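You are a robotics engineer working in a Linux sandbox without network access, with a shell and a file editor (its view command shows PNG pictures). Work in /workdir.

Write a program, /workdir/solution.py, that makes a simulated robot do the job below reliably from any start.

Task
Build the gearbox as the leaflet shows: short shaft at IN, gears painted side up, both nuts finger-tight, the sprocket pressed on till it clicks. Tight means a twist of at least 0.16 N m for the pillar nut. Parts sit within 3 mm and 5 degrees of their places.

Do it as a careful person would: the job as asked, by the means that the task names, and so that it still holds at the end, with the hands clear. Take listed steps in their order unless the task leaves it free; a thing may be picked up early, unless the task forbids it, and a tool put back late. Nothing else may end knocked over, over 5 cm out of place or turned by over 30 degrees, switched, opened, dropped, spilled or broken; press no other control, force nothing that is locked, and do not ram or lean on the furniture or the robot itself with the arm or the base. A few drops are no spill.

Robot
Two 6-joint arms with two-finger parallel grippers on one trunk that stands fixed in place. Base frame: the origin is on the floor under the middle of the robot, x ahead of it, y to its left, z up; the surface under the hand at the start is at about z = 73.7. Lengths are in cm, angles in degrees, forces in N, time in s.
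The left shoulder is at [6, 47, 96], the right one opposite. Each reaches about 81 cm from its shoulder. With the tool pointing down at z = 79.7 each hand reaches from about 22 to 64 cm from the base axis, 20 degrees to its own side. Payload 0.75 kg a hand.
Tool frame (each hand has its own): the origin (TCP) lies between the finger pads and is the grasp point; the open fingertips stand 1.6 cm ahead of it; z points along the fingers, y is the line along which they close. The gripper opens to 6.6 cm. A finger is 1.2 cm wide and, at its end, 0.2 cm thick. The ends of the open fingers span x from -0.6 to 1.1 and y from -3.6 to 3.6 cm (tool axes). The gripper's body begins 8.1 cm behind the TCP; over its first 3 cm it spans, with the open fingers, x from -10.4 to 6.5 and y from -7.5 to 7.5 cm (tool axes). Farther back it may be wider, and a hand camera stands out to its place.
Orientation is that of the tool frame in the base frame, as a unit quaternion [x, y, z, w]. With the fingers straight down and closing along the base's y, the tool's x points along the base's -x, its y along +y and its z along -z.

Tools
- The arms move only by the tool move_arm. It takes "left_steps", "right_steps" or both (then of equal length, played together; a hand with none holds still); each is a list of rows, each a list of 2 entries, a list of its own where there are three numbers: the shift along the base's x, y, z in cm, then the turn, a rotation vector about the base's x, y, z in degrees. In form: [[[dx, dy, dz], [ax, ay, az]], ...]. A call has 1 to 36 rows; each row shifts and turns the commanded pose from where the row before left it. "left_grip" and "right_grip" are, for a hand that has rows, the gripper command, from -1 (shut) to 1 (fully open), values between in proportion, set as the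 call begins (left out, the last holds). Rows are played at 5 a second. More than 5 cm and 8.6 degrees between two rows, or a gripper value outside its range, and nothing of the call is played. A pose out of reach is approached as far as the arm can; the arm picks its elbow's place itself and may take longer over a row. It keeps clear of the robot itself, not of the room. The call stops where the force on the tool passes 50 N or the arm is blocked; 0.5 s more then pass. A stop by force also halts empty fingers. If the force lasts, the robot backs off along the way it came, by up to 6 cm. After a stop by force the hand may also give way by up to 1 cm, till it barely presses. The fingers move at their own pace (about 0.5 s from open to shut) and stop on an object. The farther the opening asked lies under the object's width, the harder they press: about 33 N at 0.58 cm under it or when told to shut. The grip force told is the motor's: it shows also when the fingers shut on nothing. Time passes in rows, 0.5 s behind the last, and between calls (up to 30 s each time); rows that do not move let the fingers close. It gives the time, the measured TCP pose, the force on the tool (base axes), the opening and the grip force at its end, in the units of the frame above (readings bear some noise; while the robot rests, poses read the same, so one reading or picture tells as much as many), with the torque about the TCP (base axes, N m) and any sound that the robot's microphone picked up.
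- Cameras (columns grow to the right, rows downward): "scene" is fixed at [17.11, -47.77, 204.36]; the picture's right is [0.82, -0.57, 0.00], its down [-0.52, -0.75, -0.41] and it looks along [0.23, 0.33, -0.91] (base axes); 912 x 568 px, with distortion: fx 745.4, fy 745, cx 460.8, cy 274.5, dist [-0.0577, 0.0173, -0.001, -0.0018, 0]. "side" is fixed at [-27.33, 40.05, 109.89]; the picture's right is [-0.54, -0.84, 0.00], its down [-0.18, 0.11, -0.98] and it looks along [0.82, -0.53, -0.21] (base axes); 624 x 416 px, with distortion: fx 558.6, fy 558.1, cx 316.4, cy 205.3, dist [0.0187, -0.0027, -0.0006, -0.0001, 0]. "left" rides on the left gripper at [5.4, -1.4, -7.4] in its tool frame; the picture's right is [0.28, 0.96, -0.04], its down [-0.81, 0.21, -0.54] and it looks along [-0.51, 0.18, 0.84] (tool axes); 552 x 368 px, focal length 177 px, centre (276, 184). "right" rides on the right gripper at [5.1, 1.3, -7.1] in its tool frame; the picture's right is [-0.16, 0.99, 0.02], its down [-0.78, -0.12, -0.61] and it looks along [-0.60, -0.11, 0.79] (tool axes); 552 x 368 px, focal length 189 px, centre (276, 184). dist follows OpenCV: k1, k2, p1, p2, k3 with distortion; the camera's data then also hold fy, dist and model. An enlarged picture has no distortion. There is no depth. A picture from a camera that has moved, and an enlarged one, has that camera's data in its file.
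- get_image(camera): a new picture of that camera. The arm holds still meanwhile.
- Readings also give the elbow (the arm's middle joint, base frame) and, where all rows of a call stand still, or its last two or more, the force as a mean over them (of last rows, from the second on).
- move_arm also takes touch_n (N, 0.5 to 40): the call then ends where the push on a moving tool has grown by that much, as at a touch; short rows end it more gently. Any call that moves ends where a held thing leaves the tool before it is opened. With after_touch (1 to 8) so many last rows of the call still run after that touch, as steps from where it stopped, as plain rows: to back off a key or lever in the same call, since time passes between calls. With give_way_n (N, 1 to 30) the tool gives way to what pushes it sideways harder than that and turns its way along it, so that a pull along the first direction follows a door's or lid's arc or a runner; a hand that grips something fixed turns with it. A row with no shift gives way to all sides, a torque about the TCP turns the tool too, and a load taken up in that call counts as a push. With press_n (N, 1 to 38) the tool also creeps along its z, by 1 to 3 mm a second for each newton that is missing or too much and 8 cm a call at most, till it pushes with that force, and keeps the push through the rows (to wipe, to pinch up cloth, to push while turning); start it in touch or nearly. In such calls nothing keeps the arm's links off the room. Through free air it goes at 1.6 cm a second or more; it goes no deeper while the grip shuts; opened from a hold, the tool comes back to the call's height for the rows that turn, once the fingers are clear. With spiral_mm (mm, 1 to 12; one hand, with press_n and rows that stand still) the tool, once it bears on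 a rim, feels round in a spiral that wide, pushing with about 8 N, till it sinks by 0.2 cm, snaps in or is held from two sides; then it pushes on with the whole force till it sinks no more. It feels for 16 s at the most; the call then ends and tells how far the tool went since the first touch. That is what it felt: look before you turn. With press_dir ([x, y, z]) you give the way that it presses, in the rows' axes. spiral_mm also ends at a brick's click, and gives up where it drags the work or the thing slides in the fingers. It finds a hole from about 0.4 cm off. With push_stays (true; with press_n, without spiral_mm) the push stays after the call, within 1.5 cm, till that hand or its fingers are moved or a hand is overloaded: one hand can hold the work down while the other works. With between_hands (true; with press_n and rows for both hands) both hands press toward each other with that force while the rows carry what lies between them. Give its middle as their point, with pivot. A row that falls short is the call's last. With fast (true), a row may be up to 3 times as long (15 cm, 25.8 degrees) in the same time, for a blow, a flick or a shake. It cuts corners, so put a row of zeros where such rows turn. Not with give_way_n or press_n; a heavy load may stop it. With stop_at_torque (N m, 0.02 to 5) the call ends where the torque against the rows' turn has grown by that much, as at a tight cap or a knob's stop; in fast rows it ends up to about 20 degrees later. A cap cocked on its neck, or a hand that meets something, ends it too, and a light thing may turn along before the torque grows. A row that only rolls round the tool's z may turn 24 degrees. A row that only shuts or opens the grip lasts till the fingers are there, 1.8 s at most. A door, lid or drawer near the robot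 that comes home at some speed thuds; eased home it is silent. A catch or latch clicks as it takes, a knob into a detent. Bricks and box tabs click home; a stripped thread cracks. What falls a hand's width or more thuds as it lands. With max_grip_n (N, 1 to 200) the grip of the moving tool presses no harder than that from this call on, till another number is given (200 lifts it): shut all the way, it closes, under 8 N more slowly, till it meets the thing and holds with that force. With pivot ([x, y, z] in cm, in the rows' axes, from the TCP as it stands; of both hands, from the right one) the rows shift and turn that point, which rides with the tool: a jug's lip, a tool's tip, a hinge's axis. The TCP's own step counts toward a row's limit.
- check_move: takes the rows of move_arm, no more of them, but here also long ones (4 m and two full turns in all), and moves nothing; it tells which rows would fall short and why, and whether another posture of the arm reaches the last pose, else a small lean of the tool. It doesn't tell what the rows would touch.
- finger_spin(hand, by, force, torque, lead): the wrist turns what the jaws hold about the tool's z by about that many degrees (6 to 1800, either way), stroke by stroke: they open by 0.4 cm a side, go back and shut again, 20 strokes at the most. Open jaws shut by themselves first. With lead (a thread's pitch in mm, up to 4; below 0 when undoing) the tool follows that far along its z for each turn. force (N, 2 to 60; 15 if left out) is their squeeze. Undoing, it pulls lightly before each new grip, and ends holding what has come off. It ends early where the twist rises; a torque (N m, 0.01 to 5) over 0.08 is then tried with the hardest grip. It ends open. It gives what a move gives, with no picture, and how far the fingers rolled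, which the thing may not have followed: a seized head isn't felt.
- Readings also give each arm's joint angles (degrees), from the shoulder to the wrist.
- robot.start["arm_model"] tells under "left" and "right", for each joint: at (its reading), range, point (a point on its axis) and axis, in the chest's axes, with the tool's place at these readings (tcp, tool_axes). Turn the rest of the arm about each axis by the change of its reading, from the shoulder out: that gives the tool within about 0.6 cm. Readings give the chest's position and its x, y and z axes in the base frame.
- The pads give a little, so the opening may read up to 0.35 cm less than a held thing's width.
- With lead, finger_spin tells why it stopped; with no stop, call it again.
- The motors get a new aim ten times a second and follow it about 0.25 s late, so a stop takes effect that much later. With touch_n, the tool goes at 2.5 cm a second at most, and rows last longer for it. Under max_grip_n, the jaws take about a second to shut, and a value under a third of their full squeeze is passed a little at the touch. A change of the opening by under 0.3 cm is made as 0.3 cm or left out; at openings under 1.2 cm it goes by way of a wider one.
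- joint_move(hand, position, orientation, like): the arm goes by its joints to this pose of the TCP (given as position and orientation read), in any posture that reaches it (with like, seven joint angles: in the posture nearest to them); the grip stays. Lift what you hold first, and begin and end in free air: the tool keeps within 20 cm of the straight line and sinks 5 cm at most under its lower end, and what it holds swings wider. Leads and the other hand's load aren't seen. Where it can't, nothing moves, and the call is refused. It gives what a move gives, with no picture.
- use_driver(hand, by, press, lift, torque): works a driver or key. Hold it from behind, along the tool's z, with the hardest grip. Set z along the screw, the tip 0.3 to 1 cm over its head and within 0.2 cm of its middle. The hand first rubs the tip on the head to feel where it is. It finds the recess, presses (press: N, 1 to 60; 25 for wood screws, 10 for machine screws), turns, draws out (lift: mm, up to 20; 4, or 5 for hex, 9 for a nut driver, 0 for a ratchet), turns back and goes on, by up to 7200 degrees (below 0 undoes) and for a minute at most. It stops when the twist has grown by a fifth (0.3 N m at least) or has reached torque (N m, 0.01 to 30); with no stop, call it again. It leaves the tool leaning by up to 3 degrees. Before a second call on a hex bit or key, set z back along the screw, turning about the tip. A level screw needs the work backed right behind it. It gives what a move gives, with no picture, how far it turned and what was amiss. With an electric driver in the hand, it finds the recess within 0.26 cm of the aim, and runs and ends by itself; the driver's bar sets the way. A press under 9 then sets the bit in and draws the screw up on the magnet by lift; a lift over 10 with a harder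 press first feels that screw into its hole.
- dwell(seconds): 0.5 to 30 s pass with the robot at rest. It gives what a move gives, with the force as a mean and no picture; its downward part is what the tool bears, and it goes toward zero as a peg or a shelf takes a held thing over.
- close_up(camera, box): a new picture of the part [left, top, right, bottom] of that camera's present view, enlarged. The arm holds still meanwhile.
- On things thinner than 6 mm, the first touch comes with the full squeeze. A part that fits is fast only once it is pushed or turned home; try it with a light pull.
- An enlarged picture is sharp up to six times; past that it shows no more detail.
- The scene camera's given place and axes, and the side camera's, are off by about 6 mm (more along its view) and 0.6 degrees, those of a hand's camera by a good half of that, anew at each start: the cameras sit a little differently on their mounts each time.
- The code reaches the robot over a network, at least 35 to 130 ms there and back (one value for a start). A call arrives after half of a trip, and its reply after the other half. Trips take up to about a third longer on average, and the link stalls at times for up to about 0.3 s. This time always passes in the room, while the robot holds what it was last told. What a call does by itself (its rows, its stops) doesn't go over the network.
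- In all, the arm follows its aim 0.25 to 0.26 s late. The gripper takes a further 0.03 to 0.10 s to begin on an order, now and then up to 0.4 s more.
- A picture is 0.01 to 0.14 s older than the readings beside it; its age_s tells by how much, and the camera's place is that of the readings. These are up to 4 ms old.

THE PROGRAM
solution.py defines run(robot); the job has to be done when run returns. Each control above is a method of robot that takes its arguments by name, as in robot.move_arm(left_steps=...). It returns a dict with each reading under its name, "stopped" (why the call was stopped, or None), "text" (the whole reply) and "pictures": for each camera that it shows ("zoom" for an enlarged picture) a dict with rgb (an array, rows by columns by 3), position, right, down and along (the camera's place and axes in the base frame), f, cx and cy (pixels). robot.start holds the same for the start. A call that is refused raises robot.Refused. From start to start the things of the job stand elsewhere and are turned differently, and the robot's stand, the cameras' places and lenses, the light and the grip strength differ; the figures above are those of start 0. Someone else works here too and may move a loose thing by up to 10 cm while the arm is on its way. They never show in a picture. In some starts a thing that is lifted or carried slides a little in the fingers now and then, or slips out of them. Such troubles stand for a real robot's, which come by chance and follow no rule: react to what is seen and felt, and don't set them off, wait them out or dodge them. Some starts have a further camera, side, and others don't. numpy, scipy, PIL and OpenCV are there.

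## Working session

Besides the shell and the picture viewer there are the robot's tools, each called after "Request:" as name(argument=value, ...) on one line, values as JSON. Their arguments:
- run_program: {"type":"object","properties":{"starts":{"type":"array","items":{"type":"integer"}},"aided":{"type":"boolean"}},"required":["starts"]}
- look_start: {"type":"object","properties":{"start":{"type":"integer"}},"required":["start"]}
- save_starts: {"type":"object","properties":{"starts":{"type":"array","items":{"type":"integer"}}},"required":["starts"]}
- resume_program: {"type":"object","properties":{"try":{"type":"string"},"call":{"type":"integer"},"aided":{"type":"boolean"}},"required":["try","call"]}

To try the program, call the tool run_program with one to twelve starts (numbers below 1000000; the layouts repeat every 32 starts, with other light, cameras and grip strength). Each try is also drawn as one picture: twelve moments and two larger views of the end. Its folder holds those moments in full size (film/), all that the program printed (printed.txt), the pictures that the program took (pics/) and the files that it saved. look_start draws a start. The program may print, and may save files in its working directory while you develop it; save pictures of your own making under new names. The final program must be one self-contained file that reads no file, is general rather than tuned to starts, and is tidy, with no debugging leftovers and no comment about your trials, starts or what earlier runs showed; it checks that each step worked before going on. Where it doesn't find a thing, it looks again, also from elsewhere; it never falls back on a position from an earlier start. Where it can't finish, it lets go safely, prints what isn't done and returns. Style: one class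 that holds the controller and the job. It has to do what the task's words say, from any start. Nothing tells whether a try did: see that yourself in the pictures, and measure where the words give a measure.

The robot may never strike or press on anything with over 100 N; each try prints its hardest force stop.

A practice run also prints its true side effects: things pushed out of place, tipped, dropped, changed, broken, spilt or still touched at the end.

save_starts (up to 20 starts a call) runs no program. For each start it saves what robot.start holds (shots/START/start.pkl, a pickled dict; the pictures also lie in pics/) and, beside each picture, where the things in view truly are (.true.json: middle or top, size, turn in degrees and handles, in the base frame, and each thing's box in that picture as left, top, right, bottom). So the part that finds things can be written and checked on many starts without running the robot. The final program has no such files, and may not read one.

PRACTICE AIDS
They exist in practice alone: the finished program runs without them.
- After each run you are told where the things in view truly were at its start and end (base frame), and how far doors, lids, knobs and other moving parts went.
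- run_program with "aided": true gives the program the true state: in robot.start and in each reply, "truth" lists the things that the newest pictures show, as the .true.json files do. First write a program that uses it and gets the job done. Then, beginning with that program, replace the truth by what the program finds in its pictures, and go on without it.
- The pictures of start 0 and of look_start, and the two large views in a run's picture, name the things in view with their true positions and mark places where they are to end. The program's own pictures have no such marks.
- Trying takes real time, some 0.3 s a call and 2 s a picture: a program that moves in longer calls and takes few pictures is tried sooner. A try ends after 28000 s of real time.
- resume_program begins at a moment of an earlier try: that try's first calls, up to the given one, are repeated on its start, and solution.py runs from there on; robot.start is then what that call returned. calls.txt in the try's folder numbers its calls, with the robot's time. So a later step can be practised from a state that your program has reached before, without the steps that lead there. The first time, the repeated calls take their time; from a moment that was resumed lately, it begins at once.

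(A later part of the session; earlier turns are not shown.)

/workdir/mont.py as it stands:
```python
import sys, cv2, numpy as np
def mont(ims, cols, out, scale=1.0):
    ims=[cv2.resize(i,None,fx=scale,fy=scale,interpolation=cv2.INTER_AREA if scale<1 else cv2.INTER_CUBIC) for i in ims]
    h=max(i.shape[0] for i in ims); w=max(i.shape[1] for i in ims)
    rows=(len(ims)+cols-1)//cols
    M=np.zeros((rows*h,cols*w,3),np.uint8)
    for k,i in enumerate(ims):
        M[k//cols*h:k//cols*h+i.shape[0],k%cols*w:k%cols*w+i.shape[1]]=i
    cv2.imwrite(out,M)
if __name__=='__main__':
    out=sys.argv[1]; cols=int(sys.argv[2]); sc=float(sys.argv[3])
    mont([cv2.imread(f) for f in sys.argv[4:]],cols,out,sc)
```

```bash
cd /workdir && cat src/60_hand* src/70_job* src/99_tail*; cat build.py; cat sum.sh show.sh ed.py
```

```text
    # ------------------------------------------------------------------ handling

    def grasp_for(self, part, plan):
        toward = heading(plan.grasp[:3, 0])
        if part.shape == "plate":
            toward += wrap(heading(part.frame[:3, 1]) - toward, 180)
        return leaning(carry(part.frame, UP * part.nip * self.scale), toward, plan.lean)

    def pinch(self, arm, part, grasp):
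        """Comes down on a part from just above it and shuts the fingers."""
        self.settle_at(arm, raised(grasp, 2.3), 0.2, 0.5)
        self.slide_to(arm, grasp, 0.5, free=False)
        if self.miss(arm, grasp)[2] > 0.65:
            raise Setback(f"the fingers don't get down beside the {part.name}")
        self.settle_at(arm, grasp, 0.15, 0.1)
        self.note("at grasp", self.miss(arm, grasp), arm.bias)
        self.set_grip(arm, 0)
        self.note("gripped", self.opening(arm), "%.2f" % (part.width * self.scale))
        if abs(self.opening(arm) - part.width * self.scale + 0.15) > 0.35:
            raise Setback(f"the fingers missed the {part.name}")
        arm.held, part.stage = part, "held"
        arm.hold = inverse(self.tool(arm)) @ part.frame
        arm.hold[1, 3] -= carry(arm.hold, UP * part.nip * self.scale)[1]

    def take(self, part, plan):
        arm = plan.arm
        self.reach_for(arm, self.aloft(arm, plan.grasp), grip=6.6)
        self.spot(arm, part, 2.0)
        plan.grasp = min(self.best_grasp(arm, part, part.frame, plan.lean, 3.0, 1.2), (99, plan.grasp),
                         key=lambda option: option[0])[1]
        self.slide_to(arm, raised(self.grasp_for(part, plan), 2.6), 1.5, grip=part.width * self.scale + (1.2 if plan.cost < AWKWARD else 0.7))
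        self.spot(arm, part, 0.6)
        self.pinch(arm, part, self.grasp_for(part, plan))
        self.slide_to(arm, raised(self.grasp_for(part, plan), 3), 0.5, free=False)
        self.look_at_held(arm)
        self.slide_to(arm, self.aloft(arm, self.tool(arm)), 1.5)

    def look_at_held(self, arm):
        self.look(arm, carry(self.tool(arm) @ arm.hold, UP * arm.held.height), self.size_of(arm.held) + 1.5)

    @staticmethod
    def tool_for(arm, frame, toward):
        """The tool's pose that stands the held part at a frame, turned about its axis to suit a heading."""
        spin = wrap(toward - heading((frame @ inverse(arm.hold))[:3, 0]))
        return frame @ about_z(180 * round(spin / 180) if arm.held.shape == "plate" else spin) @ inverse(arm.hold)

    def shortfall(self, arm, tool):
        """How much higher the held part is than it would be at a pose of the tool."""
        return self.miss(arm, tool, arm.hold[:3, 3])[2]

    def thread_on(self, arm, lean):
        """Lines the held part up over its seat and starts it; gives the tool's pose with the part seated."""
        part = arm.held
        entry = self.entry_height(part)
        depth = min(1.0, entry - 0.4)
        toward = heading(self.best_grasp(arm, part, self.seat_of(part), lean, entry + 1.3, 0.6)[1][:3, 0])
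        seated = self.tool_for(arm, self.seat_of(part), toward)
        self.reach_for(arm, self.aloft(arm, seated))
        self.slide_to(arm, raised(seated, entry + 1.2))
        self.look_at_held(arm)
        for nudge in ((0, 0), (0, 0), (0.22, 0), (-0.22, 0), (0, 0.22), (0, -0.22)):
            self.slide_to(arm, raised(self.tool_for(arm, self.seat_of(part), toward), entry + 0.45), 0.3)
            self.look_at_held(arm)
            seated = pose(turn([0, 0, toward]) @ (*nudge, 0)) @ self.tool_for(arm, self.seat_of(part), toward)
            self.settle_at(arm, raised(seated, entry + 0.3), 0.1, 0.25, arm.hold[:3, 3], 4)
            self.note("lined", self.miss(arm, raised(seated, entry), arm.hold[:3, 3]), turn_of(self.tool(arm) @ inverse(seated)))
            self.slide_to(arm, raised(seated, entry - depth), 0.25, free=False)
            if self.shortfall(arm, raised(seated, entry)) > -0.4:
                self.note("stuck", self.miss(arm, raised(seated, entry), arm.hold[:3, 3]))
                self.bear(arm, seated, 3, 0.15)
            self.note("entered", self.miss(arm, raised(seated, entry), arm.hold[:3, 3]), self.truly(part, self.tool(arm) @ arm.hold))
            if self.shortfall(arm, raised(seated, entry)) < (-0.15 if part.shape in PUSH_FITS else -0.33):
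                return seated
            self.slide_to(arm, raised(seated, entry + 1.0), 0.5, free=False)
            if self.shortfall(arm, raised(seated, entry)) < 0.15:
                return seated
        raise Setback(f"the {part.name} won't start")

    def bear(self, arm, seated, push, wiggle=0.0):
        """Changes the downward push on the held part, sinking a little and circling if asked to."""
        tool = raised(seated, max(self.shortfall(arm, seated), 0))
        shares = np.linspace(0, 1, 10 if wiggle else 4)
        shifts = [turn([0, 0, 450 * share])[:, 0] * wiggle * (share < 1) - UP * 0.3 * share * (push > 0) for share in shares]
        self.play(arm, [self.joints_for(arm, pose(shift) @ tool) for shift in shifts], free=False, push=push)

    def press_home(self, arm, part, seated, pushes, wiggle=0.0):
        """Pushes a part toward its seat, only as hard as it takes."""
        for push in pushes:
            home = self.shortfall(arm, seated) < (0.8 if part.shape == "nut" else 0.12)
            if (self.clicked if part.shape == "sprocket" else home) or length(self.state[arm.hand + "_contact_force"]) > 43:
                break
            self.bear(arm, seated, push, wiggle)
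            self.note("push", push, self.miss(arm, seated, arm.hold[:3, 3]), self.state[arm.hand + "_contact_force"], self.opening(arm), self.truly(part, self.tool(arm) @ arm.hold))
        if arm.push:
            self.bear(arm, seated, 0)
        self.note("down", self.miss(arm, seated, arm.hold[:3, 3]))

    def lower(self, arm, seated):
        """Takes the held part down to its seat and lets go of it."""
        part = arm.held
        if part.shape in PUSH_FITS:
            self.press_home(arm, part, seated, (4, 6, 8, 10))
        else:
            self.slide_to(arm, seated, 0.5, free=False)
            self.press_home(arm, part, seated, (2, 4, 5), 0.15)
        self.let_go(arm, self.seat_of(part), "fitted")

    def let_go(self, arm, frame, stage):
        part = arm.held
        self.set_grip(arm, part.width * self.scale + 0.6)
        arm.held, part.frame, part.stage = None, frame, stage
        self.withdraw(arm)

    def withdraw(self, arm):
        """Draws the hand straight up until it is clear of the gearbox."""
        tool = self.tool(arm)
        rise = self.aloft(arm, tool)[2, 3] - tool[2, 3]
        stops = [self.hover(arm, tool, height) for height in rise * np.linspace(0, 1, int(rise) + 3)[1:] ** 1.5]
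        self.play(arm, [self.joints_for(arm, stop) for stop in stops], free=False)

    def set_down(self, arm, spot, lean):
        """Stands the held part on the table."""
        tool = self.tool_for(arm, spot, heading(self.best_grasp(arm, arm.held, spot, lean, 3.0, 0.6)[1][:3, 0]))
        self.reach_for(arm, self.aloft(arm, tool))
        self.slide_to(arm, raised(tool, 1.5), 1.5)
        self.slide_to(arm, raised(tool, -0.2), 0.3, free=False)
        self.let_go(arm, spot, "loose")

    def hand_over(self, part):
        """Moves a part to a place on the table from which a hand can take it to its seat."""
        for spot in self.free_spots(part)[:24:2]:
            plan = self.choose(part, part.frame, spot, 3.0)
            if plan.cost < np.inf and self.plan_for(part, spot).cost < AWKWARD:
                self.note("relay", plan.arm.hand, plan.lean, spot[:3, 3])
                self.take(part, plan)
                self.set_down(plan.arm, spot, plan.lean)
                return

    def tighten(self, nut):
        """Runs a nut down stroke by stroke.  It is tight once its corners force the shut fingers apart, which takes
        a twist of more than the grip force times the width of a flat."""
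        plan = self.plan_strokes(nut)
        arm, gap = plan.arm, (inverse(self.seat_of(nut)) @ nut.frame)[2, 3]
        self.note("strokes", arm.hand, plan.lean, plan.span, gap)

        def stance(angle, height):
            return leaning(carry(self.seat_of(nut), UP * (0.65 + max(height, 0))), plan.first - angle, plan.lean)

        def swing(start, end, height, **options):
            angles = np.linspace(start, end, int(abs(end - start) / 7.5) + 2)[1:]
            return self.play(arm, [self.joints_for(arm, stance(angle, height - LEAD * max(angle - start, 0))) for angle in angles], **options)

        self.reach_for(arm, self.aloft(arm, stance(0, gap)), grip=3.4)
        self.look(arm, nut.frame[:3, 3], 6)
        self.slide_to(arm, stance(0, gap + 1.3))
        angle = 0.0
        for _ in range(int(3000 / plan.span) + 1):
            self.slide_to(arm, stance(angle, gap), 0.4)
            self.settle_at(arm, stance(angle, gap), 0.2, 0.15, tries=3)
            self.set_grip(arm, 0)
            self.note("stroke", "%.2f" % gap, self.miss(arm, stance(angle, gap)), self.opening(arm), self.truly(nut, self.seat_of(nut)))
            if not 0.95 < self.opening(arm) < 1.6:
                raise Setback("the fingers missed the nut")
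            flats, trials = np.inf, 0
            while angle < plan.span - 1 or trials and angle < plan.span + 17:
                flats, end = min(flats, self.opening(arm)), angle + 8 if trials else plan.span
                stopped = swing(angle, end, gap, free=False, **({} if trials else {"stop_at_torque": 0.13}))
                if stopped:
                    end = np.clip(wrap(plan.first - heading(self.tool(arm)[:3, 0]) - 150) + 150, angle, end)
                angle, gap, spread = end, gap - LEAD * (end - angle), self.opening(arm) - flats
                self.note("swung", "%.0f" % angle, stopped, self.miss(arm, stance(angle, gap)), self.opening(arm), self.state[arm.hand + "_wrist_torque"][2], self.state[arm.hand + "_grip_force"], self.truly(nut, self.seat_of(nut)))
                if spread > 0.075:
                    twist = self.state[arm.hand + "_grip_force"] * 0.0075 * self.scale
                    self.set_grip(arm, 3.4)
                    self.withdraw(arm)
                    return twist
                trials = 3 if stopped or spread > 0.035 and not trials else max(trials - 1, 0)
            self.set_grip(arm, 3.4)
            swing(angle, angle - plan.span, gap + 0.3)
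            angle -= plan.span
        raise Setback("the nut doesn't get tight")
    # ------------------------------------------------------------------ the job

    def inspect(self, part):
        """Looks at a part's seat from above; gives how far over it the part stands, or None."""
        seat = self.seat_of(part)
        arm = self.busy
        if arm is None or length((self.camera(arm) - seat)[:2, 3]) > 5:
            arm = self.peer(carry(self.housing, part.seat * [1, 1, 0]), 14)
        else:
            self.set_grip(arm, 6.6)
        height = self.height_over_seat(arm, part)
        if height is not None:
            part.frame, part.stage = raised(self.seat_of(part), max(height, 0)), "fitted"
        return height

    def bring(self, part):
        """Takes a loose part, or its twin if that is handier, and puts it on its seat."""
        twins = [twin for twin in self.parts if twin.name == part.name and twin.stage == "loose" and twin.frame is not None]
        if not twins:
            raise Setback(f"the {part.name} is nowhere to be seen")
        plans = []
        for twin in twins:
            part.frame, twin.frame = twin.frame, part.frame
            plans.append(self.plan_for(part, part.frame))
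            part.frame, twin.frame = twin.frame, part.frame
        plan, twin = min(zip(plans, twins), key=lambda option: option[0].cost)
        part.frame, twin.frame = twin.frame, part.frame
        if plan.cost > AWKWARD and part.shape != "shaft":
            self.hand_over(part)
            plan = self.plan_for(part, part.frame)
        if plan.cost == np.inf:
            raise Setback(f"the {part.name} is out of reach")
        self.note("=====", part.name, plan.arm.hand, plan.lean, "%.1f" % plan.cost)
        self.take(part, plan)
        self.clicked = False
        self.lower(plan.arm, self.thread_on(plan.arm, plan.lean))

    def reseat(self, part):
        """Grips a part that stands too high on its seat and presses it down."""
        plan = self.choose(part, part.frame, part.frame, 3.0)
        if plan.cost == np.inf:
            raise Setback(f"the {part.name} is stuck out of reach")
        arm = plan.arm
        self.reach_for(arm, self.aloft(arm, plan.grasp), grip=part.width * self.scale + 1.2)
        self.pinch(arm, part, plan.grasp)
        self.lower(arm, self.tool_for(arm, self.seat_of(part), heading(plan.grasp[:3, 0])))

    def tamp(self, part):
        """Presses a push fit home with the fingertips, one on each side of the shaft."""
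        straddle = Record(**{**vars(part), "width": 1.7, "nip": part.height + 0.4})
        plan = self.choose(straddle, part.frame, part.frame, 3.0)
        if plan.cost == np.inf:
            raise Setback(f"the {part.name} is stuck out of reach")
        arm = plan.arm
        self.reach_for(arm, self.aloft(arm, plan.grasp), grip=6.6)
        self.look(arm, part.frame[:3, 3], 6)
        touching = pose(carry(part.frame, UP * part.height * self.scale) - carry(plan.grasp, HEEL)) @ plan.grasp
        arm.hold = inverse(touching) @ part.frame
        self.slide_to(arm, raised(touching, 2.4), grip=straddle.width * self.scale)
        self.settle_at(arm, raised(touching, 2.4), 0.15, 0.4)
        self.slide_to(arm, touching, 0.3, free=False)
        self.press_home(arm, part, self.seat_of(part) @ inverse(arm.hold), range(7, 32, 3))
        self.withdraw(arm)

    def secure(self, part):
        """Checks that a part is on its seat and makes it fast; tells whether it is done."""
        height = self.inspect(part)
        if height is None:
            part.frame, part.stage = None, "loose"
            raise Setback(f"the {part.name} is not on its seat")
        if part.shape == "nut":
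            twist, height = self.tighten(part), self.inspect(part)
            return twist >= TIGHT and height is not None and height < 0.22
        if height < 0.2 and (self.clicked or part.shape != "sprocket"):
            return True
        if part.shape in ("bearing", "sprocket"):
            self.tamp(part)
        else:
            self.reseat(part)
        return False

    def make_safe(self):
        """Puts down what the working hand holds and draws the hand clear."""
        arm = self.busy
        if arm is None:
            return
        if arm.held and self.opening(arm) < 0.5:
            arm.held.frame, arm.held.stage, arm.held = None, "loose", None
        if not arm.held and self.state[arm.hand + "_grip_force"] > 3:
            self.set_grip(arm, self.opening(arm) + 0.8)
        self.withdraw(arm)
        if arm.held:
            self.set_down(arm, arm.held.frame, np.degrees(np.arccos(-arm.hold[2, 2])))

    def install(self, part):
        trouble = None
        for _ in range(7):
            try:
                if trouble:
                    self.make_safe()
                    if part.stage == "loose":
                        self.survey(self.scan())
                    trouble = None
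                if part.stage == "loose" and (part.frame is not None or self.inspect(part) is None):
                    self.bring(part)
                if self.secure(part):
                    return
            except (Setback, self.robot.Refused) as setback:
                trouble = setback
                self.note("SETBACK", setback)
        raise Setback(trouble or f"the {part.name} won't go home")

    def prepare(self):
        """Finds the housing, calibrates the arms on it, and finds the parts."""
        self.find_housing()
        views = self.scan()
        self.able = [arm for arm in self.arms[::-1]
                     if length(self.housing[:3, 3] - arm.shoulder) < 92 and self.calibrate(arm)]
        if not self.able:
            raise Setback("the hand cameras don't find the housing")
        self.align_scene(views)
        for beside in (0, -60):
            self.find_leaflet(views[0], beside)
        self.find_holder(views)
        self.survey(views)

    def build(self):
        todo = list(self.parts)
        try:
            self.prepare()
            while todo:
                self.install(todo[0])
                todo.pop(0)
        except (Setback, self.robot.Refused) as setback:
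            print(f"Stopped, as {setback}. Not done: {', '.join(part.name for part in todo)}.")
        try:
            self.make_safe()
            if self.busy:
                self.travel(self.busy, WAITING)
        except (Setback, self.robot.Refused) as setback:
            print(f"The hand could not be drawn clear, as {setback}.")

def run(robot):
    GearboxBuilder(robot).build()
import sys,glob,pickle,base64
fs=sorted(glob.glob('/workdir/src/*.py')); extra=''
if len(sys.argv)>1: fs=fs[:-1]+['/workdir/dev/dev.py',f'/workdir/dev/{sys.argv[1]}.py']
if len(sys.argv)>2:
    d=glob.glob('/workdir/runs/'+sys.argv[2]+('' if 'start' in sys.argv[2] else '*'))[0]; n,b=pickle.load(open(d+'/marks.pkl','rb'))[sys.argv[3]]
    extra='SNAPN=%d\nSNAP=%r\nFIRST=%s\n'%(n,base64.b64encode(b),sys.argv[4] if len(sys.argv)>4 else sys.argv[3][1:] if sys.argv[3][1:].isdigit() else 0); print('resume',d,'call',n)
open('/workdir/solution.py','w').write(''.join(open(f).read() for f in fs)+extra)
open('/workdir/core.py','w').write(''.join(open(f).read() for f in sorted(glob.glob('/workdir/src/*.py'))))
#!/bin/bash
for d in /workdir/runs/$1*; do echo "## $(basename $d) $(grep 'MARK end' $d/out.txt) $(cat $d/printed.txt|cut -c1-400)"; awk '/MARK p/{p=$4} /SETBACK|relay|REPLY|anchor ref|no holder/{ if ($0 ~ /torque grew|heard: snap/ || ($0 ~ /SETBACK stopped/)) next; print "  ",p,$0}' $d/out.txt | sed 's/; the commanded pose is now the measured one//' | cut -c1-150 | head -${2:-12}; done
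#!/bin/bash
# show.sh RUNPREFIX [grep -v pattern]
for d in /workdir/runs/$1*; do echo "## $d"; cat $d/printed.txt; grep -Ev " (${2:-learn|housing|travel|mount}) " $d/out.txt | sed 's/  */ /g; s/\[ /[/g; s/ \]/]/g' | cut -c1-170; done
def sub(f,a,b,n=1):
    import glob; f=glob.glob('/workdir/src/'+f+'*')[0] if f[0].isdigit() else f
    s=open(f).read(); assert a in s,(f,a); open(f,'w').write(s.replace(a,b) if n==0 else s.replace(a,b,n))
def meth(f,name,new):
    "replace a whole method or function"
    import glob,re; f=glob.glob('/workdir/src/'+f+'*')[0]; s=open(f).read()
    m=re.search(r'^( *)(@staticmethod\n *)?def '+name+r'\(',s,re.M); assert m,name
    e=re.compile(r'\n\n+(?= {0,%d}\S)'%len(m.group(1))).search(s,m.end()); end=e.start() if e else len(s.rstrip('\n'))
    open(f,'w').write(s[:m.start()]+new.strip('\n')+s[end:] if new.strip() else s[:m.start()]+s[end:].lstrip('\n'))
```

```bash
cd /workdir && cat dev/dev.py dev/full.py; cat dl.py; python3 build.py full && python3 -c "import ast;ast.parse(open('solution.py').read())"
```

```text
import pickle, time, traceback
np.set_printoptions(precision=2, suppress=True, linewidth=200)
KEEP=('housing','scale','doubt','fixtures','scene','clutter','clicked')
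NM={'bearing':'ball bearing','plate':'bearing plate','nut':'pillar nut','sprocket':'chain sprocket'}
class Dev(GearboxBuilder):
    def __init__(s, robot):
        s.log=[]; s.marks={}; s.n=0; s.npic=0; s.tag=''; s.out=open('out.txt','w'); s.things=robot.start.get('truth',[]); s.t0=time.time()
        if 'SNAP' in globals():
            s.n=SNAPN
            for c in('left','right','scene'):
                s.n+=1; robot.start['pictures'][c]=robot.get_image(camera=c)['pictures'][c]; s.log.append(dict(pic=s.npic,name='get_image',wall=0,args={})); s.npic+=1
        super().__init__(robot)
    def say(s,*a): print(s.n,'p%d'%s.npic,*['%.2f'%v if isinstance(v,(float,np.floating)) else v for v in a if v is not None],file=s.out); s.out.flush()
    note=say
    def call(s,name,**k):
        c=time.process_time(); t=time.time(); s.n+=1; r=super().call(name,**k)
        if r.get('truth'): s.things=r['truth']
        e=dict(n=s.n,cpu=c,wall=time.time()-t,name=name,args=k,tag=s.tag,truth=r.get('truth'),state={a:b for a,b in s.state.items() if a not in('pictures','truth','arm_model')})
        if r.get('pictures'): e['pic']=s.npic; s.npic+=1; e['snap']=s.snapshot() if name=='get_image' else None
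        extra=[l for l in r['text'].split('\n') if not l.startswith(('left','right','chest','time_s','taken','stop')) and 'times; it has' not in l]
        if extra or r['stopped']: s.say('REPLY',r['stopped'],extra)
        s.log.append(e); return r
    def snapshot(s):
        return pickle.dumps(dict(arms=[{k:v for k,v in vars(a).items() if k not in('held','lens')}|{'held':[i for i,p in enumerate(s.parts) if p is a.held]} for a in s.arms],parts=[(p.frame,p.stage) for p in s.parts],rest={k:getattr(s,k) for k in KEEP},able=[i for i,a in enumerate(s.arms) if any(a is b for b in s.able)],busy=[i for i,a in enumerate(s.arms) if a is s.busy]))
    def mark(s,name): s.marks[name]=(s.n,s.snapshot()); s.say('MARK',name,'t=%d'%s.state['time_s'])
    def restore(s):
        import base64; d=pickle.loads(base64.b64decode(SNAP)); vars(s).update(d['rest']); s.busy=s.arms[d['busy'][0]] if d['busy'] else None; s.able=[s.arms[i] for i in d['able'][::-1]]
        for a,b in zip(s.arms,d['arms']): vars(a).update(b); a.held=s.parts[a.held[0]] if a.held else None
        for p,b in zip(s.parts,d['parts']): p.frame,p.stage=b[:2]
    def thing(s,name,near=None):
        c=[t for t in s.things if t['name']==name]
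        if not c: return None
        return c[0] if near is None else min(c,key=lambda t:length(np.array(t['centre'][:len(near)])-near))
    def truly(s,part,F):
        P=carry(F,UP*part.height*s.scale/2); t=s.thing(NM.get(part.name,part.name),P)
        return t and 'TRUE %s y%d t%d'%(np.round(t['centre']-P,1),t['yaw'],t['tilt'])
    def install(s,part):
        s.mark('p%d'%[p is part for p in s.parts].index(True)); super().install(part)
    def make_safe(s):
        s.mark('safe%d'%s.n); super().make_safe()
    def tighten(s,nut):
        s.mark('t%d'%[p is nut for p in s.parts].index(True)); r=super().tighten(nut); s.say('TWIST',r); return r
    def save(s):
        st={a:b for a,b in s.robot.start.items() if a!='pictures'}; s.mark('end')
        pickle.dump(s.marks,open('marks.pkl','wb')); pickle.dump((st,s.log),open('log.pkl','wb')); s.say('wall',time.time()-s.t0,'cpu',time.process_time(),{n:round(sum(e['wall'] for e in s.log if e['name']==n)) for n in {e['name'] for e in s.log}})
def run(robot):
    x=Dev(robot)
    try:
        if 'SNAP' in globals():
            x.restore(); x.prepare=lambda:None; first=FIRST; inst=x.install
            x.install=lambda p: inst(p) if [q is p for q in x.parts].index(True)>=first else None
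        x.build(); x.call('get_image',camera='scene')
    except Exception: traceback.print_exc()
    x.save()
# offline helpers
import json,glob,pickle,numpy as np,cv2,os
from scipy.spatial.transform import Rotation as Rot
np.set_printoptions(precision=2,suppress=True,linewidth=200)
def start(s): return pickle.load(open(f'/workdir/shots/{s}/start.pkl','rb'))
def truth(s):
    T={}
    for c in ['scene','left','right','side']:
        try: j=json.load(open(f'/workdir/shots/{s}/pics/000_{c}.true.json'))
        except: continue
        for t in j['things']: T[(t['name'],tuple(t['centre']))]=t
    return list(T.values())
def loadpic(f):
    p=json.load(open(f[:-4]+'.json')); p['rgb']=cv2.imread(f)[:,:,::-1].copy()
    for k in('position','right','down','along'): p[k]=np.array(p[k])
    return p
def proj(p,P):
    d=np.asarray(P,float)-p['position']; z=d@p['along']; x=d@p['right']/z; y=d@p['down']/z
    if 'dist' in p:
        k1,k2,p1,p2,k3=p['dist']; r=x*x+y*y; k=1+k1*r+k2*r*r+k3*r**3
        x,y=x*k+2*p1*x*y+p2*(r+2*x*x),y*k+p1*(r+2*y*y)+2*p2*x*y
    return np.stack([p['cx']+p['f']*x,p['cy']+p.get('fy',p['f'])*y],-1)
def ortho(p,x0,x1,y0,y1,z,res):
    xs=np.arange(x1,x0,-res); ys=np.arange(y1,y0,-res)
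    X,Y=np.meshgrid(xs,ys,indexing='ij'); uv=proj(p,np.stack([X,Y,0*X+z],-1)).astype(np.float32)-0.5
    return cv2.remap(p['rgb'],uv[...,0],uv[...,1],cv2.INTER_LINEAR)
def plot(series,out,W=1400,H=130,names=None):
    M=np.full((H*len(series),W,3),255,np.uint8)
    for k,S in enumerate(series):
        S=np.atleast_2d(np.array(S,float)); lo,hi=np.nanmin(S),np.nanmax(S)
        for s,c in zip(S,[(200,0,0),(0,0,200),(0,150,0),(0,0,0)]):
            P=np.stack([np.linspace(60,W-5,len(s)),H*k+H-8-(s-lo)/(hi-lo+1e-9)*(H-16)],1).astype(np.int32)
            cv2.polylines(M,[P],False,c,1,cv2.LINE_AA)
            for p in P: cv2.circle(M,tuple(map(int,p)),2,c,-1)
        cv2.putText(M,'%.2f'%hi,(2,H*k+14),0,.4,(0,0,0)); cv2.putText(M,'%.2f'%lo,(2,H*k+H-5),0,.4,(0,0,0)); M[H*k]=150
        if names: cv2.putText(M,names[k],(2,H*k+H//2),0,.45,(0,0,0))
    cv2.imwrite(out,M)
class Run:
    def __init__(s,d):
        s.d=d if os.path.exists(d) else glob.glob('/workdir/runs/'+d+'*')[0]
        s.start,s.log=pickle.load(open(s.d+'/log.pkl','rb'))
        s.files=sorted([f for f in glob.glob(s.d+'/pics/*.png') if not os.path.basename(f).startswith('000')],key=lambda f:int(os.path.basename(f).split('_')[0]))
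        s.pe=[e for e in s.log if 'pic' in e]; s.files=s.files[-len(s.pe):]
    def pic(s,i): return loadpic(s.files[i])
from mont import mont
def overlay(view,rows,frame,k=1,img=None,col=(0,0,255)):
    import core
    if img is None: img=cv2.resize(np.clip(view.image[:,:,::-1],0,255).astype(np.uint8),None,fx=k,fy=k,interpolation=cv2.INTER_CUBIC)
    px,n,_=core.draw_model(view,rows,frame)
    for p in px: cv2.circle(img,tuple(int(v) for v in np.round(((p+.5)*k-.5)*16)),14,col,-1,cv2.LINE_AA,4)
    return img
def world(run,mark):
    import core
    r=Run(run); d=pickle.loads(pickle.load(open(r.d+'/marks.pkl','rb'))[mark][1])
    class R: pass
    f=lambda c:loadpic(sorted(glob.glob(r.d+f'/pics/*_{c}.png'))[0]); R.start=dict(r.start,pictures={c:f(c) for c in('left','right','scene')}); g=core.GearboxBuilder(R)
    vars(g).update(d['rest']); g.able=[g.arms[i] for i in d.get('able',[0,1])[::-1]]
    for a,b in zip(g.arms,d['arms']): vars(a).update(b); a.held=g.parts[a.held[0]] if a.held else None
    for p,b in zip(g.parts,d['parts']): p.frame,p.stage=b[:2]
    def replay(i):
        g.k=i
        def call(name,**k):
            e=r.pe[g.k]; p=r.pic(g.k); g.k+=1; g.state=e['state']; return dict(pictures={c:p for c in('left','right','zoom','scene')})
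        g.call=call; g.state=r.pe[i]['state']
    g.replay=replay; g.note=print
    return r,g
def at_pic(r,g,i,after=True):
    "builder state as it was just after (or before) the look that starts with picture i"
    e=next(x for x in r.pe[i+after:] if x.get('snap')); d=pickle.loads(e['snap']); vars(g).update(d['rest'])
    for a,b in zip(g.arms,d['arms']): vars(a).update(b); a.held=g.parts[a.held[0]] if a.held else None
    for p,b in zip(g.parts,d['parts']): p.frame,p.stage=b[:2]
    g.replay(i); return g.arms[r.pe[i]['args']['camera']=='right']
```

Request:
run_program(starts=[2,4,6,7,8,12,13,14], aided=true)

```text
start 2: the program ran to its end; ended at 1887 s after 1003 calls; force stops 0; side effects: none; picture: runs/024_start2/film.png
truly, at the start (base frame, cm): short shaft middle [49.7, 33.7, 77.6], turned -80.0 degrees; long shaft middle [50.6, 28.5, 78.4], turned -80.0 degrees; small red gear middle [26.1, 31.2, 73.9], turned -24.0 degrees; large red gear middle [39.1, 2.8, 73.9], turned -129.0 degrees; large yellow gear middle [41.1, 27.3, 73.9], turned 151.0 degrees; small yellow gear middle [30.5, -12.6, 73.9], turned -47.0 degrees; small blue gear middle [39.5, 34.7, 73.9], turned 142.0 degrees; large blue gear middle [43.1, -3.8, 73.9], turned 14.0 degrees; ball bearing middle [58.4, -11.7, 73.8], turned -168.0 degrees; ball bearing middle [41.9, -10.8, 73.8], turned 133.0 degrees; bearing plate middle [28.4, 21.6, 73.8], turned 69.0 degrees; pillar nut middle [47.9, -14.9, 73.9], turned 54.0 degrees; pillar nut middle [55.2, 17.1, 73.9], turned -106.0 degrees; chain sprocket middle [52.9, -3.1, 73.9], turned -114.0 degrees; oil pipe middle [38.2, -29.8, 76.6], turned -80.0 degrees; tappet bucket middle [49.7, -19.4, 74.5], turned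 -22.0 degrees
truly, at the end (base frame, cm): short shaft middle [46.0, 13.6, 78.2], turned -70.0 degrees; long shaft middle [46.6, 9.7, 79.0], turned -81.0 degrees; small red gear middle [46.0, 13.7, 77.2], turned 41.0 degrees; large red gear middle [46.6, 9.7, 77.2], turned 145.0 degrees; large yellow gear middle [46.0, 13.6, 78.6], turned 161.0 degrees; small yellow gear middle [46.6, 9.7, 78.6], turned -38.0 degrees; small blue gear middle [46.0, 13.7, 79.9], turned 172.0 degrees; large blue gear middle [46.7, 9.7, 79.9], turned -42.0 degrees; ball bearing middle [46.6, 9.7, 81.2], turned -102.0 degrees; ball bearing middle [46.0, 13.7, 81.2], turned 112.0 degrees; bearing plate middle [46.3, 11.7, 81.8], turned 100.0 degrees; pillar nut middle [47.5, 4.7, 83.0], turned -6.0 degrees; pillar nut middle [45.1, 18.6, 83.0], turned -19.0 degrees; chain sprocket middle [46.6, 9.7, 83.2], turned -97.0 degrees; camshaft middle [40.5, -48.9, 76.8], turned -80.0 degrees; oil pipe middle [38.2, -29.8, 76.6], turned -80.0 degrees

start 4: the program ran to its end; ended at 1328 s after 775 calls; force stops 0; side effects: none; picture: runs/024_start4/film.png
truly, at the start (base frame, cm): short shaft middle [56.0, 12.3, 79.0], turned -95.0 degrees; long shaft middle [56.4, 17.7, 79.8], turned -95.0 degrees; small red gear middle [47.8, -29.3, 75.2], turned -111.0 degrees; large red gear middle [36.3, -6.8, 75.2], turned 52.0 degrees; large yellow gear middle [36.8, 17.1, 75.2], turned -125.0 degrees; small yellow gear middle [33.3, -20.4, 75.2], turned -98.0 degrees; small blue gear middle [55.5, -14.5, 75.2], turned -46.0 degrees; large blue gear middle [39.2, 10.3, 75.2], turned -116.0 degrees; ball bearing middle [30.4, 20.1, 75.2], turned 138.0 degrees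; ball bearing middle [43.9, 15.8, 75.2], turned -108.0 degrees; bearing plate middle [32.1, 5.4, 75.1], turned -96.0 degrees; pillar nut middle [43.5, -15.6, 75.2], turned 91.0 degrees; pillar nut middle [49.1, 9.8, 75.2], turned -152.0 degrees; chain sprocket middle [56.4, -5.9, 75.3], turned -169.0 degrees; tappet bucket middle [41.6, -34.3, 75.9], turned -39.0 degrees; oil pipe middle [29.6, -41.1, 77.9], turned -95.0 degrees
truly, at the end (base frame, cm): short shaft middle [47.9, -0.8, 79.6], turned -99.0 degrees; long shaft middle [47.6, -4.9, 80.4], turned -87.0 degrees; small red gear middle [47.9, -0.9, 78.6], turned -171.0 degrees; large red gear middle [47.6, -4.9, 78.6], turned 8.0 degrees; large yellow gear middle [47.9, -0.9, 80.0], turned -100.0 degrees; small yellow gear middle [47.6, -4.9, 80.0], turned -153.0 degrees; small blue gear middle [47.9, -0.8, 81.3], turned -51.0 degrees; large blue gear middle [47.6, -4.9, 81.3], turned -87.0 degrees; ball bearing middle [47.6, -4.9, 82.6], turned -172.0 degrees; ball bearing middle [47.9, -0.8, 82.7], turned -83.0 degrees; bearing plate middle [47.7, -2.9, 83.2], turned -95.0 degrees; pillar nut middle [47.2, -10.0, 84.4], turned 56.0 degrees; pillar nut middle [48.3, 4.2, 84.4], turned -151.0 degrees; chain sprocket middle [47.6, -4.9, 84.6], turned -173.0 degrees; oil pipe middle [29.6, -41.1, 77.9], turned -95.0 degrees; tappet bucket middle [37.5, -45.2, 75.9], turned -121.0 degrees

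start 6: the program ran to its end; ended at 1523 s after 852 calls; force stops 0; side effects: none; picture: runs/024_start6/film.png
truly, at the start (base frame, cm): short shaft middle [52.3, 19.3, 79.3], turned -78.0 degrees; long shaft middle [51.3, 24.5, 80.1], turned -78.0 degrees; small red gear middle [38.7, 20.1, 75.6], turned 117.0 degrees; large red gear middle [55.4, -26.6, 75.6], turned -92.0 degrees; large yellow gear middle [61.6, -20.7, 75.6], turned 66.0 degrees; small yellow gear middle [33.6, 9.6, 75.6], turned 21.0 degrees; small blue gear middle [54.5, 13.2, 75.6], turned -99.0 degrees; large blue gear middle [53.0, -17.3, 75.6], turned -162.0 degrees; ball bearing middle [33.9, 26.8, 75.5], turned 108.0 degrees; ball bearing middle [43.2, -21.9, 75.5], turned 58.0 degrees; bearing plate middle [33.9, 2.0, 75.5], turned -10.0 degrees; pillar nut middle [40.3, -11.2, 75.6], turned -74.0 degrees; pillar nut middle [27.9, 19.9, 75.6], turned 153.0 degrees; chain sprocket middle [56.8, -10.6, 75.6], turned 87.0 degrees; oil pipe middle [42.0, -39.4, 78.2], turned -78.0 degrees; tappet bucket middle [47.0, -33.8, 76.3], turned -116.0 degrees
truly, at the end (base frame, cm): short shaft middle [48.3, 4.3, 79.9], turned -78.0 degrees; long shaft middle [49.1, 0.5, 80.7], turned -67.0 degrees; small red gear middle [48.3, 4.3, 78.9], turned 162.0 degrees; large red gear middle [49.1, 0.4, 78.9], turned 28.0 degrees; large yellow gear middle [48.3, 4.3, 80.3], turned 156.0 degrees; small yellow gear middle [49.1, 0.5, 80.3], turned 71.0 degrees; small blue gear middle [48.3, 4.4, 81.6], turned -133.0 degrees; large blue gear middle [49.1, 0.5, 81.6], turned 173.0 degrees; ball bearing middle [48.3, 4.3, 82.9], turned 168.0 degrees; ball bearing middle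 [49.1, 0.5, 82.9], turned -22.0 degrees; bearing plate middle [48.7, 2.4, 83.4], turned 102.0 degrees; pillar nut middle [50.1, -4.5, 84.7], turned -3.0 degrees; pillar nut middle [47.3, 9.3, 84.7], turned -38.0 degrees; chain sprocket middle [49.1, 0.5, 84.9], turned 97.0 degrees; oil pipe middle [42.0, -39.4, 78.2], turned -78.0 degrees; camshaft middle [44.9, -58.3, 78.4], turned -78.0 degrees

start 7: the program ran to its end; ended at 1421 s after 767 calls; force stops 0; side effects: none; picture: runs/024_start7/film.png
truly, at the start (base frame, cm): short shaft middle [54.0, 19.5, 79.2], turned -89.0 degrees; long shaft middle [53.8, 25.0, 80.0], turned -89.0 degrees; small red gear middle [31.5, 27.1, 75.3], turned 23.0 degrees; large red gear middle [38.1, 22.8, 75.3], turned 37.0 degrees; large yellow gear middle [45.9, 23.6, 75.3], turned -111.0 degrees; small yellow gear middle [37.4, -12.9, 75.3], turned -32.0 degrees; small blue gear middle [30.3, 15.5, 75.3], turned -133.0 degrees; large blue gear middle [39.0, -6.9, 75.3], turned -96.0 degrees; ball bearing middle [55.4, -4.0, 75.2], turned -17.0 degrees; ball bearing middle [46.7, -19.4, 75.2], turned 119.0 degrees; bearing plate middle [32.9, 6.0, 75.2], turned -144.0 degrees; pillar nut middle [59.2, 27.4, 75.3], turned 131.0 degrees; pillar nut middle [30.7, -23.0, 75.3], turned -99.0 degrees; chain sprocket middle [49.9, -12.5, 75.3], turned 84.0 degrees; oil pipe middle [33.4, -36.3, 77.9], turned -89.0 degrees; tappet bucket middle [37.8, -33.1, 75.9], turned -56.0 degrees
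truly, at the end (base frame, cm): short shaft middle [47.3, 5.7, 79.8], turned -88.0 degrees; long shaft middle [47.4, 1.5, 80.6], turned -94.0 degrees; small red gear middle [47.3, 5.6, 78.7], turned 69.0 degrees; large red gear middle [47.4, 1.5, 78.7], turned 108.0 degrees; large yellow gear middle [47.3, 5.7, 80.1], turned -106.0 degrees; small yellow gear middle [47.4, 1.5, 80.1], turned -52.0 degrees; small blue gear middle [47.3, 5.7, 81.5], turned -57.0 degrees; large blue gear middle [47.5, 1.5, 81.5], turned -5.0 degrees; ball bearing middle [47.4, 1.5, 82.9], turned -7.0 degrees; ball bearing middle [47.3, 5.7, 82.9], turned -121.0 degrees; bearing plate middle [47.3, 3.6, 83.5], turned -88.0 degrees; pillar nut middle [47.2, 11.0, 84.8], turned -106.0 degrees; pillar nut middle [47.6, -3.8, 84.8], turned -76.0 degrees; chain sprocket middle [47.4, 1.5, 85.0], turned 58.0 degrees; oil pipe middle [33.4, -36.3, 77.9], turned -89.0 degrees; camshaft middle [32.9, -55.5, 78.0], turned -89.0 degrees

start 8: the program ran to its end; ended at 1660 s after 948 calls; force stops 0; side effects: none; picture: runs/024_start8/film.png
truly, at the start (base frame, cm): short shaft middle [61.9, 11.2, 78.3], turned -101.0 degrees; long shaft middle [60.9, 5.9, 79.1], turned -101.0 degrees; small red gear middle [48.1, 15.0, 74.6], turned 153.0 degrees; large red gear middle [41.4, -15.6, 74.6], turned -138.0 degrees; large yellow gear middle [34.3, -33.0, 74.6], turned -97.0 degrees; small yellow gear middle [43.3, -24.9, 74.6], turned -107.0 degrees; small blue gear middle [45.5, 10.1, 74.6], turned 174.0 degrees; large blue gear middle [47.1, -36.0, 74.6], turned -60.0 degrees; ball bearing middle [50.6, -46.4, 74.5], turned 145.0 degrees; ball bearing middle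 [55.2, 13.7, 74.5], turned -110.0 degrees; bearing plate middle [36.5, 7.4, 74.5], turned -114.0 degrees; pillar nut middle [51.6, 4.3, 74.6], turned -60.0 degrees; pillar nut middle [40.1, 21.4, 74.6], turned -88.0 degrees; chain sprocket middle [38.4, -22.0, 74.6], turned -80.0 degrees; gearbox leaflet middle [66.8, -22.7, 87.3], turned -104.0 degrees; oil pipe middle [28.8, -44.3, 77.4], turned -101.0 degrees
truly, at the end (base frame, cm): short shaft middle [51.4, -6.3, 78.9], turned -80.0 degrees; long shaft middle [50.6, -10.3, 79.7], turned -106.0 degrees; small red gear middle [51.4, -6.3, 77.9], turned 93.0 degrees; large red gear middle [50.6, -10.3, 77.9], turned -23.0 degrees; large yellow gear middle [51.4, -6.3, 79.3], turned -173.0 degrees; small yellow gear middle [50.7, -10.3, 79.3], turned -131.0 degrees; small blue gear middle [51.4, -6.3, 80.6], turned -171.0 degrees; large blue gear middle [50.6, -10.3, 80.6], turned -74.0 degrees; ball bearing middle [50.6, -10.3, 82.0], turned -165.0 degrees; ball bearing middle [51.4, -6.3, 81.9], turned -70.0 degrees; bearing plate middle [51.0, -8.3, 82.4], turned -101.0 degrees; pillar nut middle [49.7, -15.2, 83.7], turned -157.0 degrees; pillar nut middle [52.3, -1.3, 83.7], turned -81.0 degrees; chain sprocket middle [50.6, -10.3, 83.9], turned -119.0 degrees; oil pipe middle [28.8, -44.3, 77.4], turned -101.0 degrees; tappet bucket middle [34.2, -44.7, 75.3], turned -101.0 degrees

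start 12: the program ran to its end; ended at 808 s after 528 calls; force stops 0; side effects: none; picture: runs/024_start12/film.png
truly, at the start (base frame, cm): short shaft middle [47.4, 36.5, 78.2], turned -83.0 degrees; long shaft middle [48.1, 31.3, 78.9], turned -83.0 degrees; small red gear middle [26.2, 4.1, 74.5], turned -88.0 degrees; large red gear middle [33.5, 4.0, 74.5], turned -53.0 degrees; large yellow gear middle [36.0, -16.1, 74.5], turned -147.0 degrees; small yellow gear middle [29.4, -4.5, 74.5], turned -20.0 degrees; small blue gear middle [34.9, 12.1, 74.5], turned -102.0 degrees; large blue gear middle [31.9, 24.3, 74.5], turned 161.0 degrees; ball bearing middle [48.8, 23.9, 74.4], turned 34.0 degrees; ball bearing middle [53.7, -12.7, 74.4], turned -159.0 degrees; bearing plate middle [25.4, 25.3, 74.4], turned -91.0 degrees; pillar nut middle [50.3, -7.3, 74.5], turned -88.0 degrees; pillar nut middle [52.6, 7.7, 74.5], turned 65.0 degrees; chain sprocket middle [35.2, 36.5, 74.5], turned -129.0 degrees; oil pipe middle [33.5, -26.5, 77.1], turned -83.0 degrees; tappet bucket middle [46.0, -22.5, 75.2], turned -98.0 degrees
truly, at the end (base frame, cm): short shaft middle [42.9, 16.6, 78.7], turned -138.0 degrees; long shaft middle [43.4, 12.8, 79.5], turned -82.0 degrees; small red gear middle [42.9, 16.6, 77.8], turned 18.0 degrees; large red gear middle [43.4, 12.8, 77.8], turned -53.0 degrees; large yellow gear middle [43.0, 16.7, 79.1], turned 132.0 degrees; small yellow gear middle [43.4, 12.8, 79.1], turned 5.0 degrees; small blue gear middle [42.9, 16.7, 80.4], turned 119.0 degrees; large blue gear middle [43.5, 12.8, 80.4], turned -164.0 degrees; ball bearing middle [42.9, 16.6, 81.7], turned 41.0 degrees; ball bearing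 middle [43.4, 12.8, 81.7], turned 56.0 degrees; bearing plate middle [25.4, 25.3, 74.4], turned -91.0 degrees; pillar nut middle [50.3, -7.3, 74.5], turned -88.0 degrees; pillar nut middle [52.6, 7.7, 74.5], turned 65.0 degrees; chain sprocket middle [35.2, 36.5, 74.5], turned -129.0 degrees; oil pipe middle [33.5, -26.5, 77.1], turned -83.0 degrees; tappet bucket middle [38.9, -29.3, 75.2], turned -72.0 degrees
Stopped, as the plate is out of reach. Not done: plate, nut, nut, sprocket.

start 13: the program ran to its end; ended at 1302 s after 736 calls; force stops 0; side effects: none; picture: runs/024_start13/film.png
truly, at the start (base frame, cm): short shaft middle [55.7, 8.2, 78.1], turned -96.0 degrees; long shaft middle [55.2, 2.7, 78.9], turned -96.0 degrees; small red gear middle [55.6, -40.2, 74.2], turned -18.0 degrees; large red gear middle [29.3, -26.7, 74.2], turned 147.0 degrees; large yellow gear middle [35.7, -18.7, 74.2], turned 34.0 degrees; small yellow gear middle [45.2, 13.3, 74.2], turned 139.0 degrees; small blue gear middle [58.9, -18.0, 74.2], turned 60.0 degrees; large blue gear middle [42.2, -26.8, 74.2], turned 60.0 degrees; ball bearing middle [47.6, -32.7, 74.2], turned -43.0 degrees; ball bearing middle [36.6, 16.1, 74.2], turned 61.0 degrees; bearing plate middle [29.5, -3.7, 74.1], turned -104.0 degrees; pillar nut middle [43.9, 4.9, 74.2], turned -144.0 degrees; pillar nut middle [33.4, 12.0, 74.2], turned 56.0 degrees; chain sprocket middle [55.2, -10.1, 74.3], turned -104.0 degrees; tappet bucket middle [40.2, -43.1, 74.8], turned -136.0 degrees; oil pipe middle [27.8, -50.2, 77.1], turned -96.0 degrees
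truly, at the end (base frame, cm): short shaft middle [46.8, -10.2, 78.7], turned -69.0 degrees; long shaft middle [46.4, -14.3, 79.5], turned -70.0 degrees; small red gear middle [46.9, -10.2, 77.7], turned -18.0 degrees; large red gear middle [46.4, -14.3, 77.7], turned 78.0 degrees; large yellow gear middle [46.9, -10.2, 79.1], turned 34.0 degrees; small yellow gear middle [46.4, -14.3, 79.1], turned 129.0 degrees; small blue gear middle [46.9, -10.2, 80.5], turned 95.0 degrees; large blue gear middle [46.5, -14.4, 80.5], turned 41.0 degrees; ball bearing middle [46.8, -10.2, 81.9], turned -31.0 degrees; ball bearing middle [46.4, -14.3, 81.9], turned 77.0 degrees; bearing plate middle [46.7, -12.2, 82.4], turned -96.0 degrees; pillar nut middle [45.9, -19.6, 83.7], turned -79.0 degrees; pillar nut middle [47.4, -5.0, 83.7], turned 98.0 degrees; chain sprocket middle [46.4, -14.3, 83.9], turned -109.0 degrees; oil pipe middle [27.8, -50.2, 77.1], turned -96.0 degrees; tappet bucket middle [40.2, -43.1, 74.8], turned -136.0 degrees

start 14: the program ran to its end; ended at 1242 s after 760 calls; force stops 0; side effects: none; picture: runs/024_start14/film.png
truly, at the start (base frame, cm): short shaft middle [63.6, 21.9, 78.7], turned -102.0 degrees; long shaft middle [62.4, 16.6, 79.5], turned -102.0 degrees; small red gear middle [52.6, 16.8, 74.9], turned -54.0 degrees; large red gear middle [44.7, -13.8, 74.9], turned 50.0 degrees; large yellow gear middle [49.7, -23.6, 74.9], turned -132.0 degrees; small yellow gear middle [59.2, -7.6, 74.9], turned -23.0 degrees; small blue gear middle [49.8, 25.0, 74.9], turned -107.0 degrees; large blue gear middle [30.6, -10.8, 74.9], turned 123.0 degrees; ball bearing middle [55.8, -30.1, 74.9], turned -77.0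 degrees; ball bearing middle [42.3, -1.7, 74.9], turned -22.0 degrees; bearing plate middle [34.6, 6.3, 74.8], turned -108.0 degrees; pillar nut middle [36.3, 27.0, 74.9], turned 52.0 degrees; pillar nut middle [59.3, 4.7, 74.9], turned 33.0 degrees; chain sprocket middle [44.8, 10.1, 75.0], turned -118.0 degrees; oil pipe middle [29.2, -32.9, 77.7], turned -102.0 degrees; tappet bucket middle [38.3, -30.1, 75.6], turned -76.0 degrees
truly, at the end (base frame, cm): short shaft middle [52.7, 4.6, 79.3], turned -132.0 degrees; long shaft middle [51.8, 0.6, 80.1], turned -116.0 degrees; small red gear middle [52.7, 4.6, 78.3], turned -63.0 degrees; large red gear middle [51.8, 0.6, 78.3], turned 6.0 degrees; large yellow gear middle [52.7, 4.6, 79.7], turned -39.0 degrees; small yellow gear middle [51.8, 0.6, 79.7], turned -4.0 degrees; small blue gear middle [52.7, 4.6, 81.0], turned -102.0 degrees; large blue gear middle [51.8, 0.6, 81.0], turned 59.0 degrees; ball bearing middle [51.8, 0.6, 82.4], turned 50.0 degrees; ball bearing middle [52.7, 4.6, 82.5], turned -17.0 degrees; bearing plate middle [52.2, 2.6, 82.9], turned -102.0 degrees; pillar nut middle [53.8, 9.6, 84.2], turned -48.0 degrees; pillar nut middle [59.3, 4.7, 74.9], turned 33.0 degrees; chain sprocket middle [44.8, 10.1, 75.0], turned -118.0 degrees; oil pipe middle [29.2, -32.9, 77.7], turned -102.0 degrees; tappet bucket middle [34.2, -37.2, 75.6], turned -72.0 degrees
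Stopped, as the nut is out of reach. Not done: nut, sprocket.
```

```bash
cd /workdir; ./sum.sh 024 8; python3 t27.py runs/024_start* | tail -20
```

```text
## 024_start12 528 p277 MARK end t=696 Stopped, as the plate is out of reach. Not done: plate, nut, nut, sprocket.
   p4 181 p94 relay right 24 [33.76  1.18 73.83]
   p9 362 p164 relay right 30 [26.32  0.2  73.84]
   p10 433 p186 SETBACK the plate is out of reach
   p10 452 p201 SETBACK the plate is out of reach
   p10 467 p216 SETBACK the plate is out of reach
   p10 482 p231 SETBACK the plate is out of reach
   p10 497 p246 SETBACK the plate is out of reach
   p10 512 p261 SETBACK the plate is out of reach
## 024_start13 736 p248 MARK end t=1301 
   p5 214 p100 relay left 30 [35.84 -4.96 73.6 ]
   p8 325 p146 SETBACK the bearing is not where it was
## 024_start14 760 p314 MARK end t=1142 Stopped, as the nut is out of reach. Not done: nut, sprocket.
   p4 208 p100 REPLY stopped in row 5 (right hand): the held thing left the tool []
   p12 665 p223 SETBACK the nut is out of reach
   p12 684 p238 SETBACK the nut is out of reach
   p12 699 p253 SETBACK the nut is out of reach
   p12 714 p268 SETBACK the nut is out of reach
   p12 729 p283 SETBACK the nut is out of reach
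   p12 744 p298 SETBACK the nut is out of reach
   p12 759 p313 SETBACK the nut is out of reach
## 024_start2 1003 p350 MARK end t=1887 
   p2 155 p84 REPLY stopped in row 6 (left hand): the held thing left the tool []
   p2 197 p111 SETBACK the small red gear is not where it was
   p9 464 p222 relay right 24 [29.06 -0.39 73.23]
   p12 660 p272 relay right 30 [29.05 -0.37 73.22]
   p13 893 p314 SETBACK the sprocket won't start
## 024_start4 775 p264 MARK end t=1328 
   p8 313 p148 SETBACK the bearing is not where it was
   p12 696 p239 REPLY stopped in row 3 (right hand): the held thing left the tool []
   p13 719 p245 relay right 40 [28.38 -1.51 74.65]
## 024_start6 852 p254 MARK end t=1523 
   p10 376 p167 relay left 10 [29.33  1.54 74.9 ]
   p12 704 p215 REPLY stopped in row 9 (right hand): the held thing left the tool []
   p12 722 p219 REPLY stopped in row 8 (right hand): the held thing left the tool []
   p12 740 p223 REPLY stopped in row 4 (right hand): the held thing left the tool []
   p12 761 p227 REPLY stopped in row 7 (right hand): the held thing left the tool []
   p12 775 p231 REPLY stopped in row 15 (right hand): the held thing left the tool []
## 024_start7 767 p252 MARK end t=1420 
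   p6 241 p122 SETBACK the small blue gear is not where it was
## 024_start8 948 p268 MARK end t=1659 
   p2 134 p72 relay left 30 [32.   -4.93 73.85]
   p7 298 p142 SETBACK the large blue gear is not where it was
   p12 760 p227 relay left 30 [33.15  0.97 73.88]
_start12 gearbox foot ends [[15.0, 26.0], [14.0, -15.0]] [(4.1, 326, 'left', 6), (4.2, 381, 'right', 6), (4.6, 315, 'left', 7)]
_start13 gearbox foot ends [[21.0, 24.0], [16.0, -15.0]] [(1.4, 271, 'right', 6), (2.2, 274, 'right', 6), (3.0, 268, 'right', 8)]
_start14 gearbox foot ends [[18.0, 27.0], [15.0, -17.0]] [(3.4, 262, 'right', 8), (3.6, 268, 'right', 6), (4.5, 202, 'right', 6)]
_start14 valve g foot ends [[5.0, -40.0], [22.0, -81.0]] [(2.9, 412, 'right', 6), (2.9, 417, 'right', 8), (3.0, 409, 'right', 7)]
4_start2 gearbox foot ends [[21.0, 22.0], [15.0, -20.0]] [(4.6, 422, 'left', 6), (4.6, 577, 'left', 7), (4.7, 394, 'left', 6)]
4_start4 gearbox foot ends [[15.0, 15.0], [24.0, -24.0]] [(3.4, 740, 'right', 6), (4.1, 734, 'right', 6), (4.2, 739, 'right', 8)]
4_start6 gearbox foot ends [[12.0, 9.0], [13.0, -31.0]] [(1.5, 250, 'left', 6), (2.2, 247, 'left', 7), (2.4, 257, 'left', 6)]
4_start7 gearbox foot ends [[22.0, 20.0], [15.0, -19.0]] [(5.0, 130, 'left', 6), (5.1, 156, 'left', 6), (5.2, 214, 'right', 6)]
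4_start8 gearbox foot ends [[10.0, 11.0], [8.0, -32.0]] [(4.0, 390, 'right', 6), (4.3, 355, 'left', 6), (4.5, 149, 'left', 6)]
```

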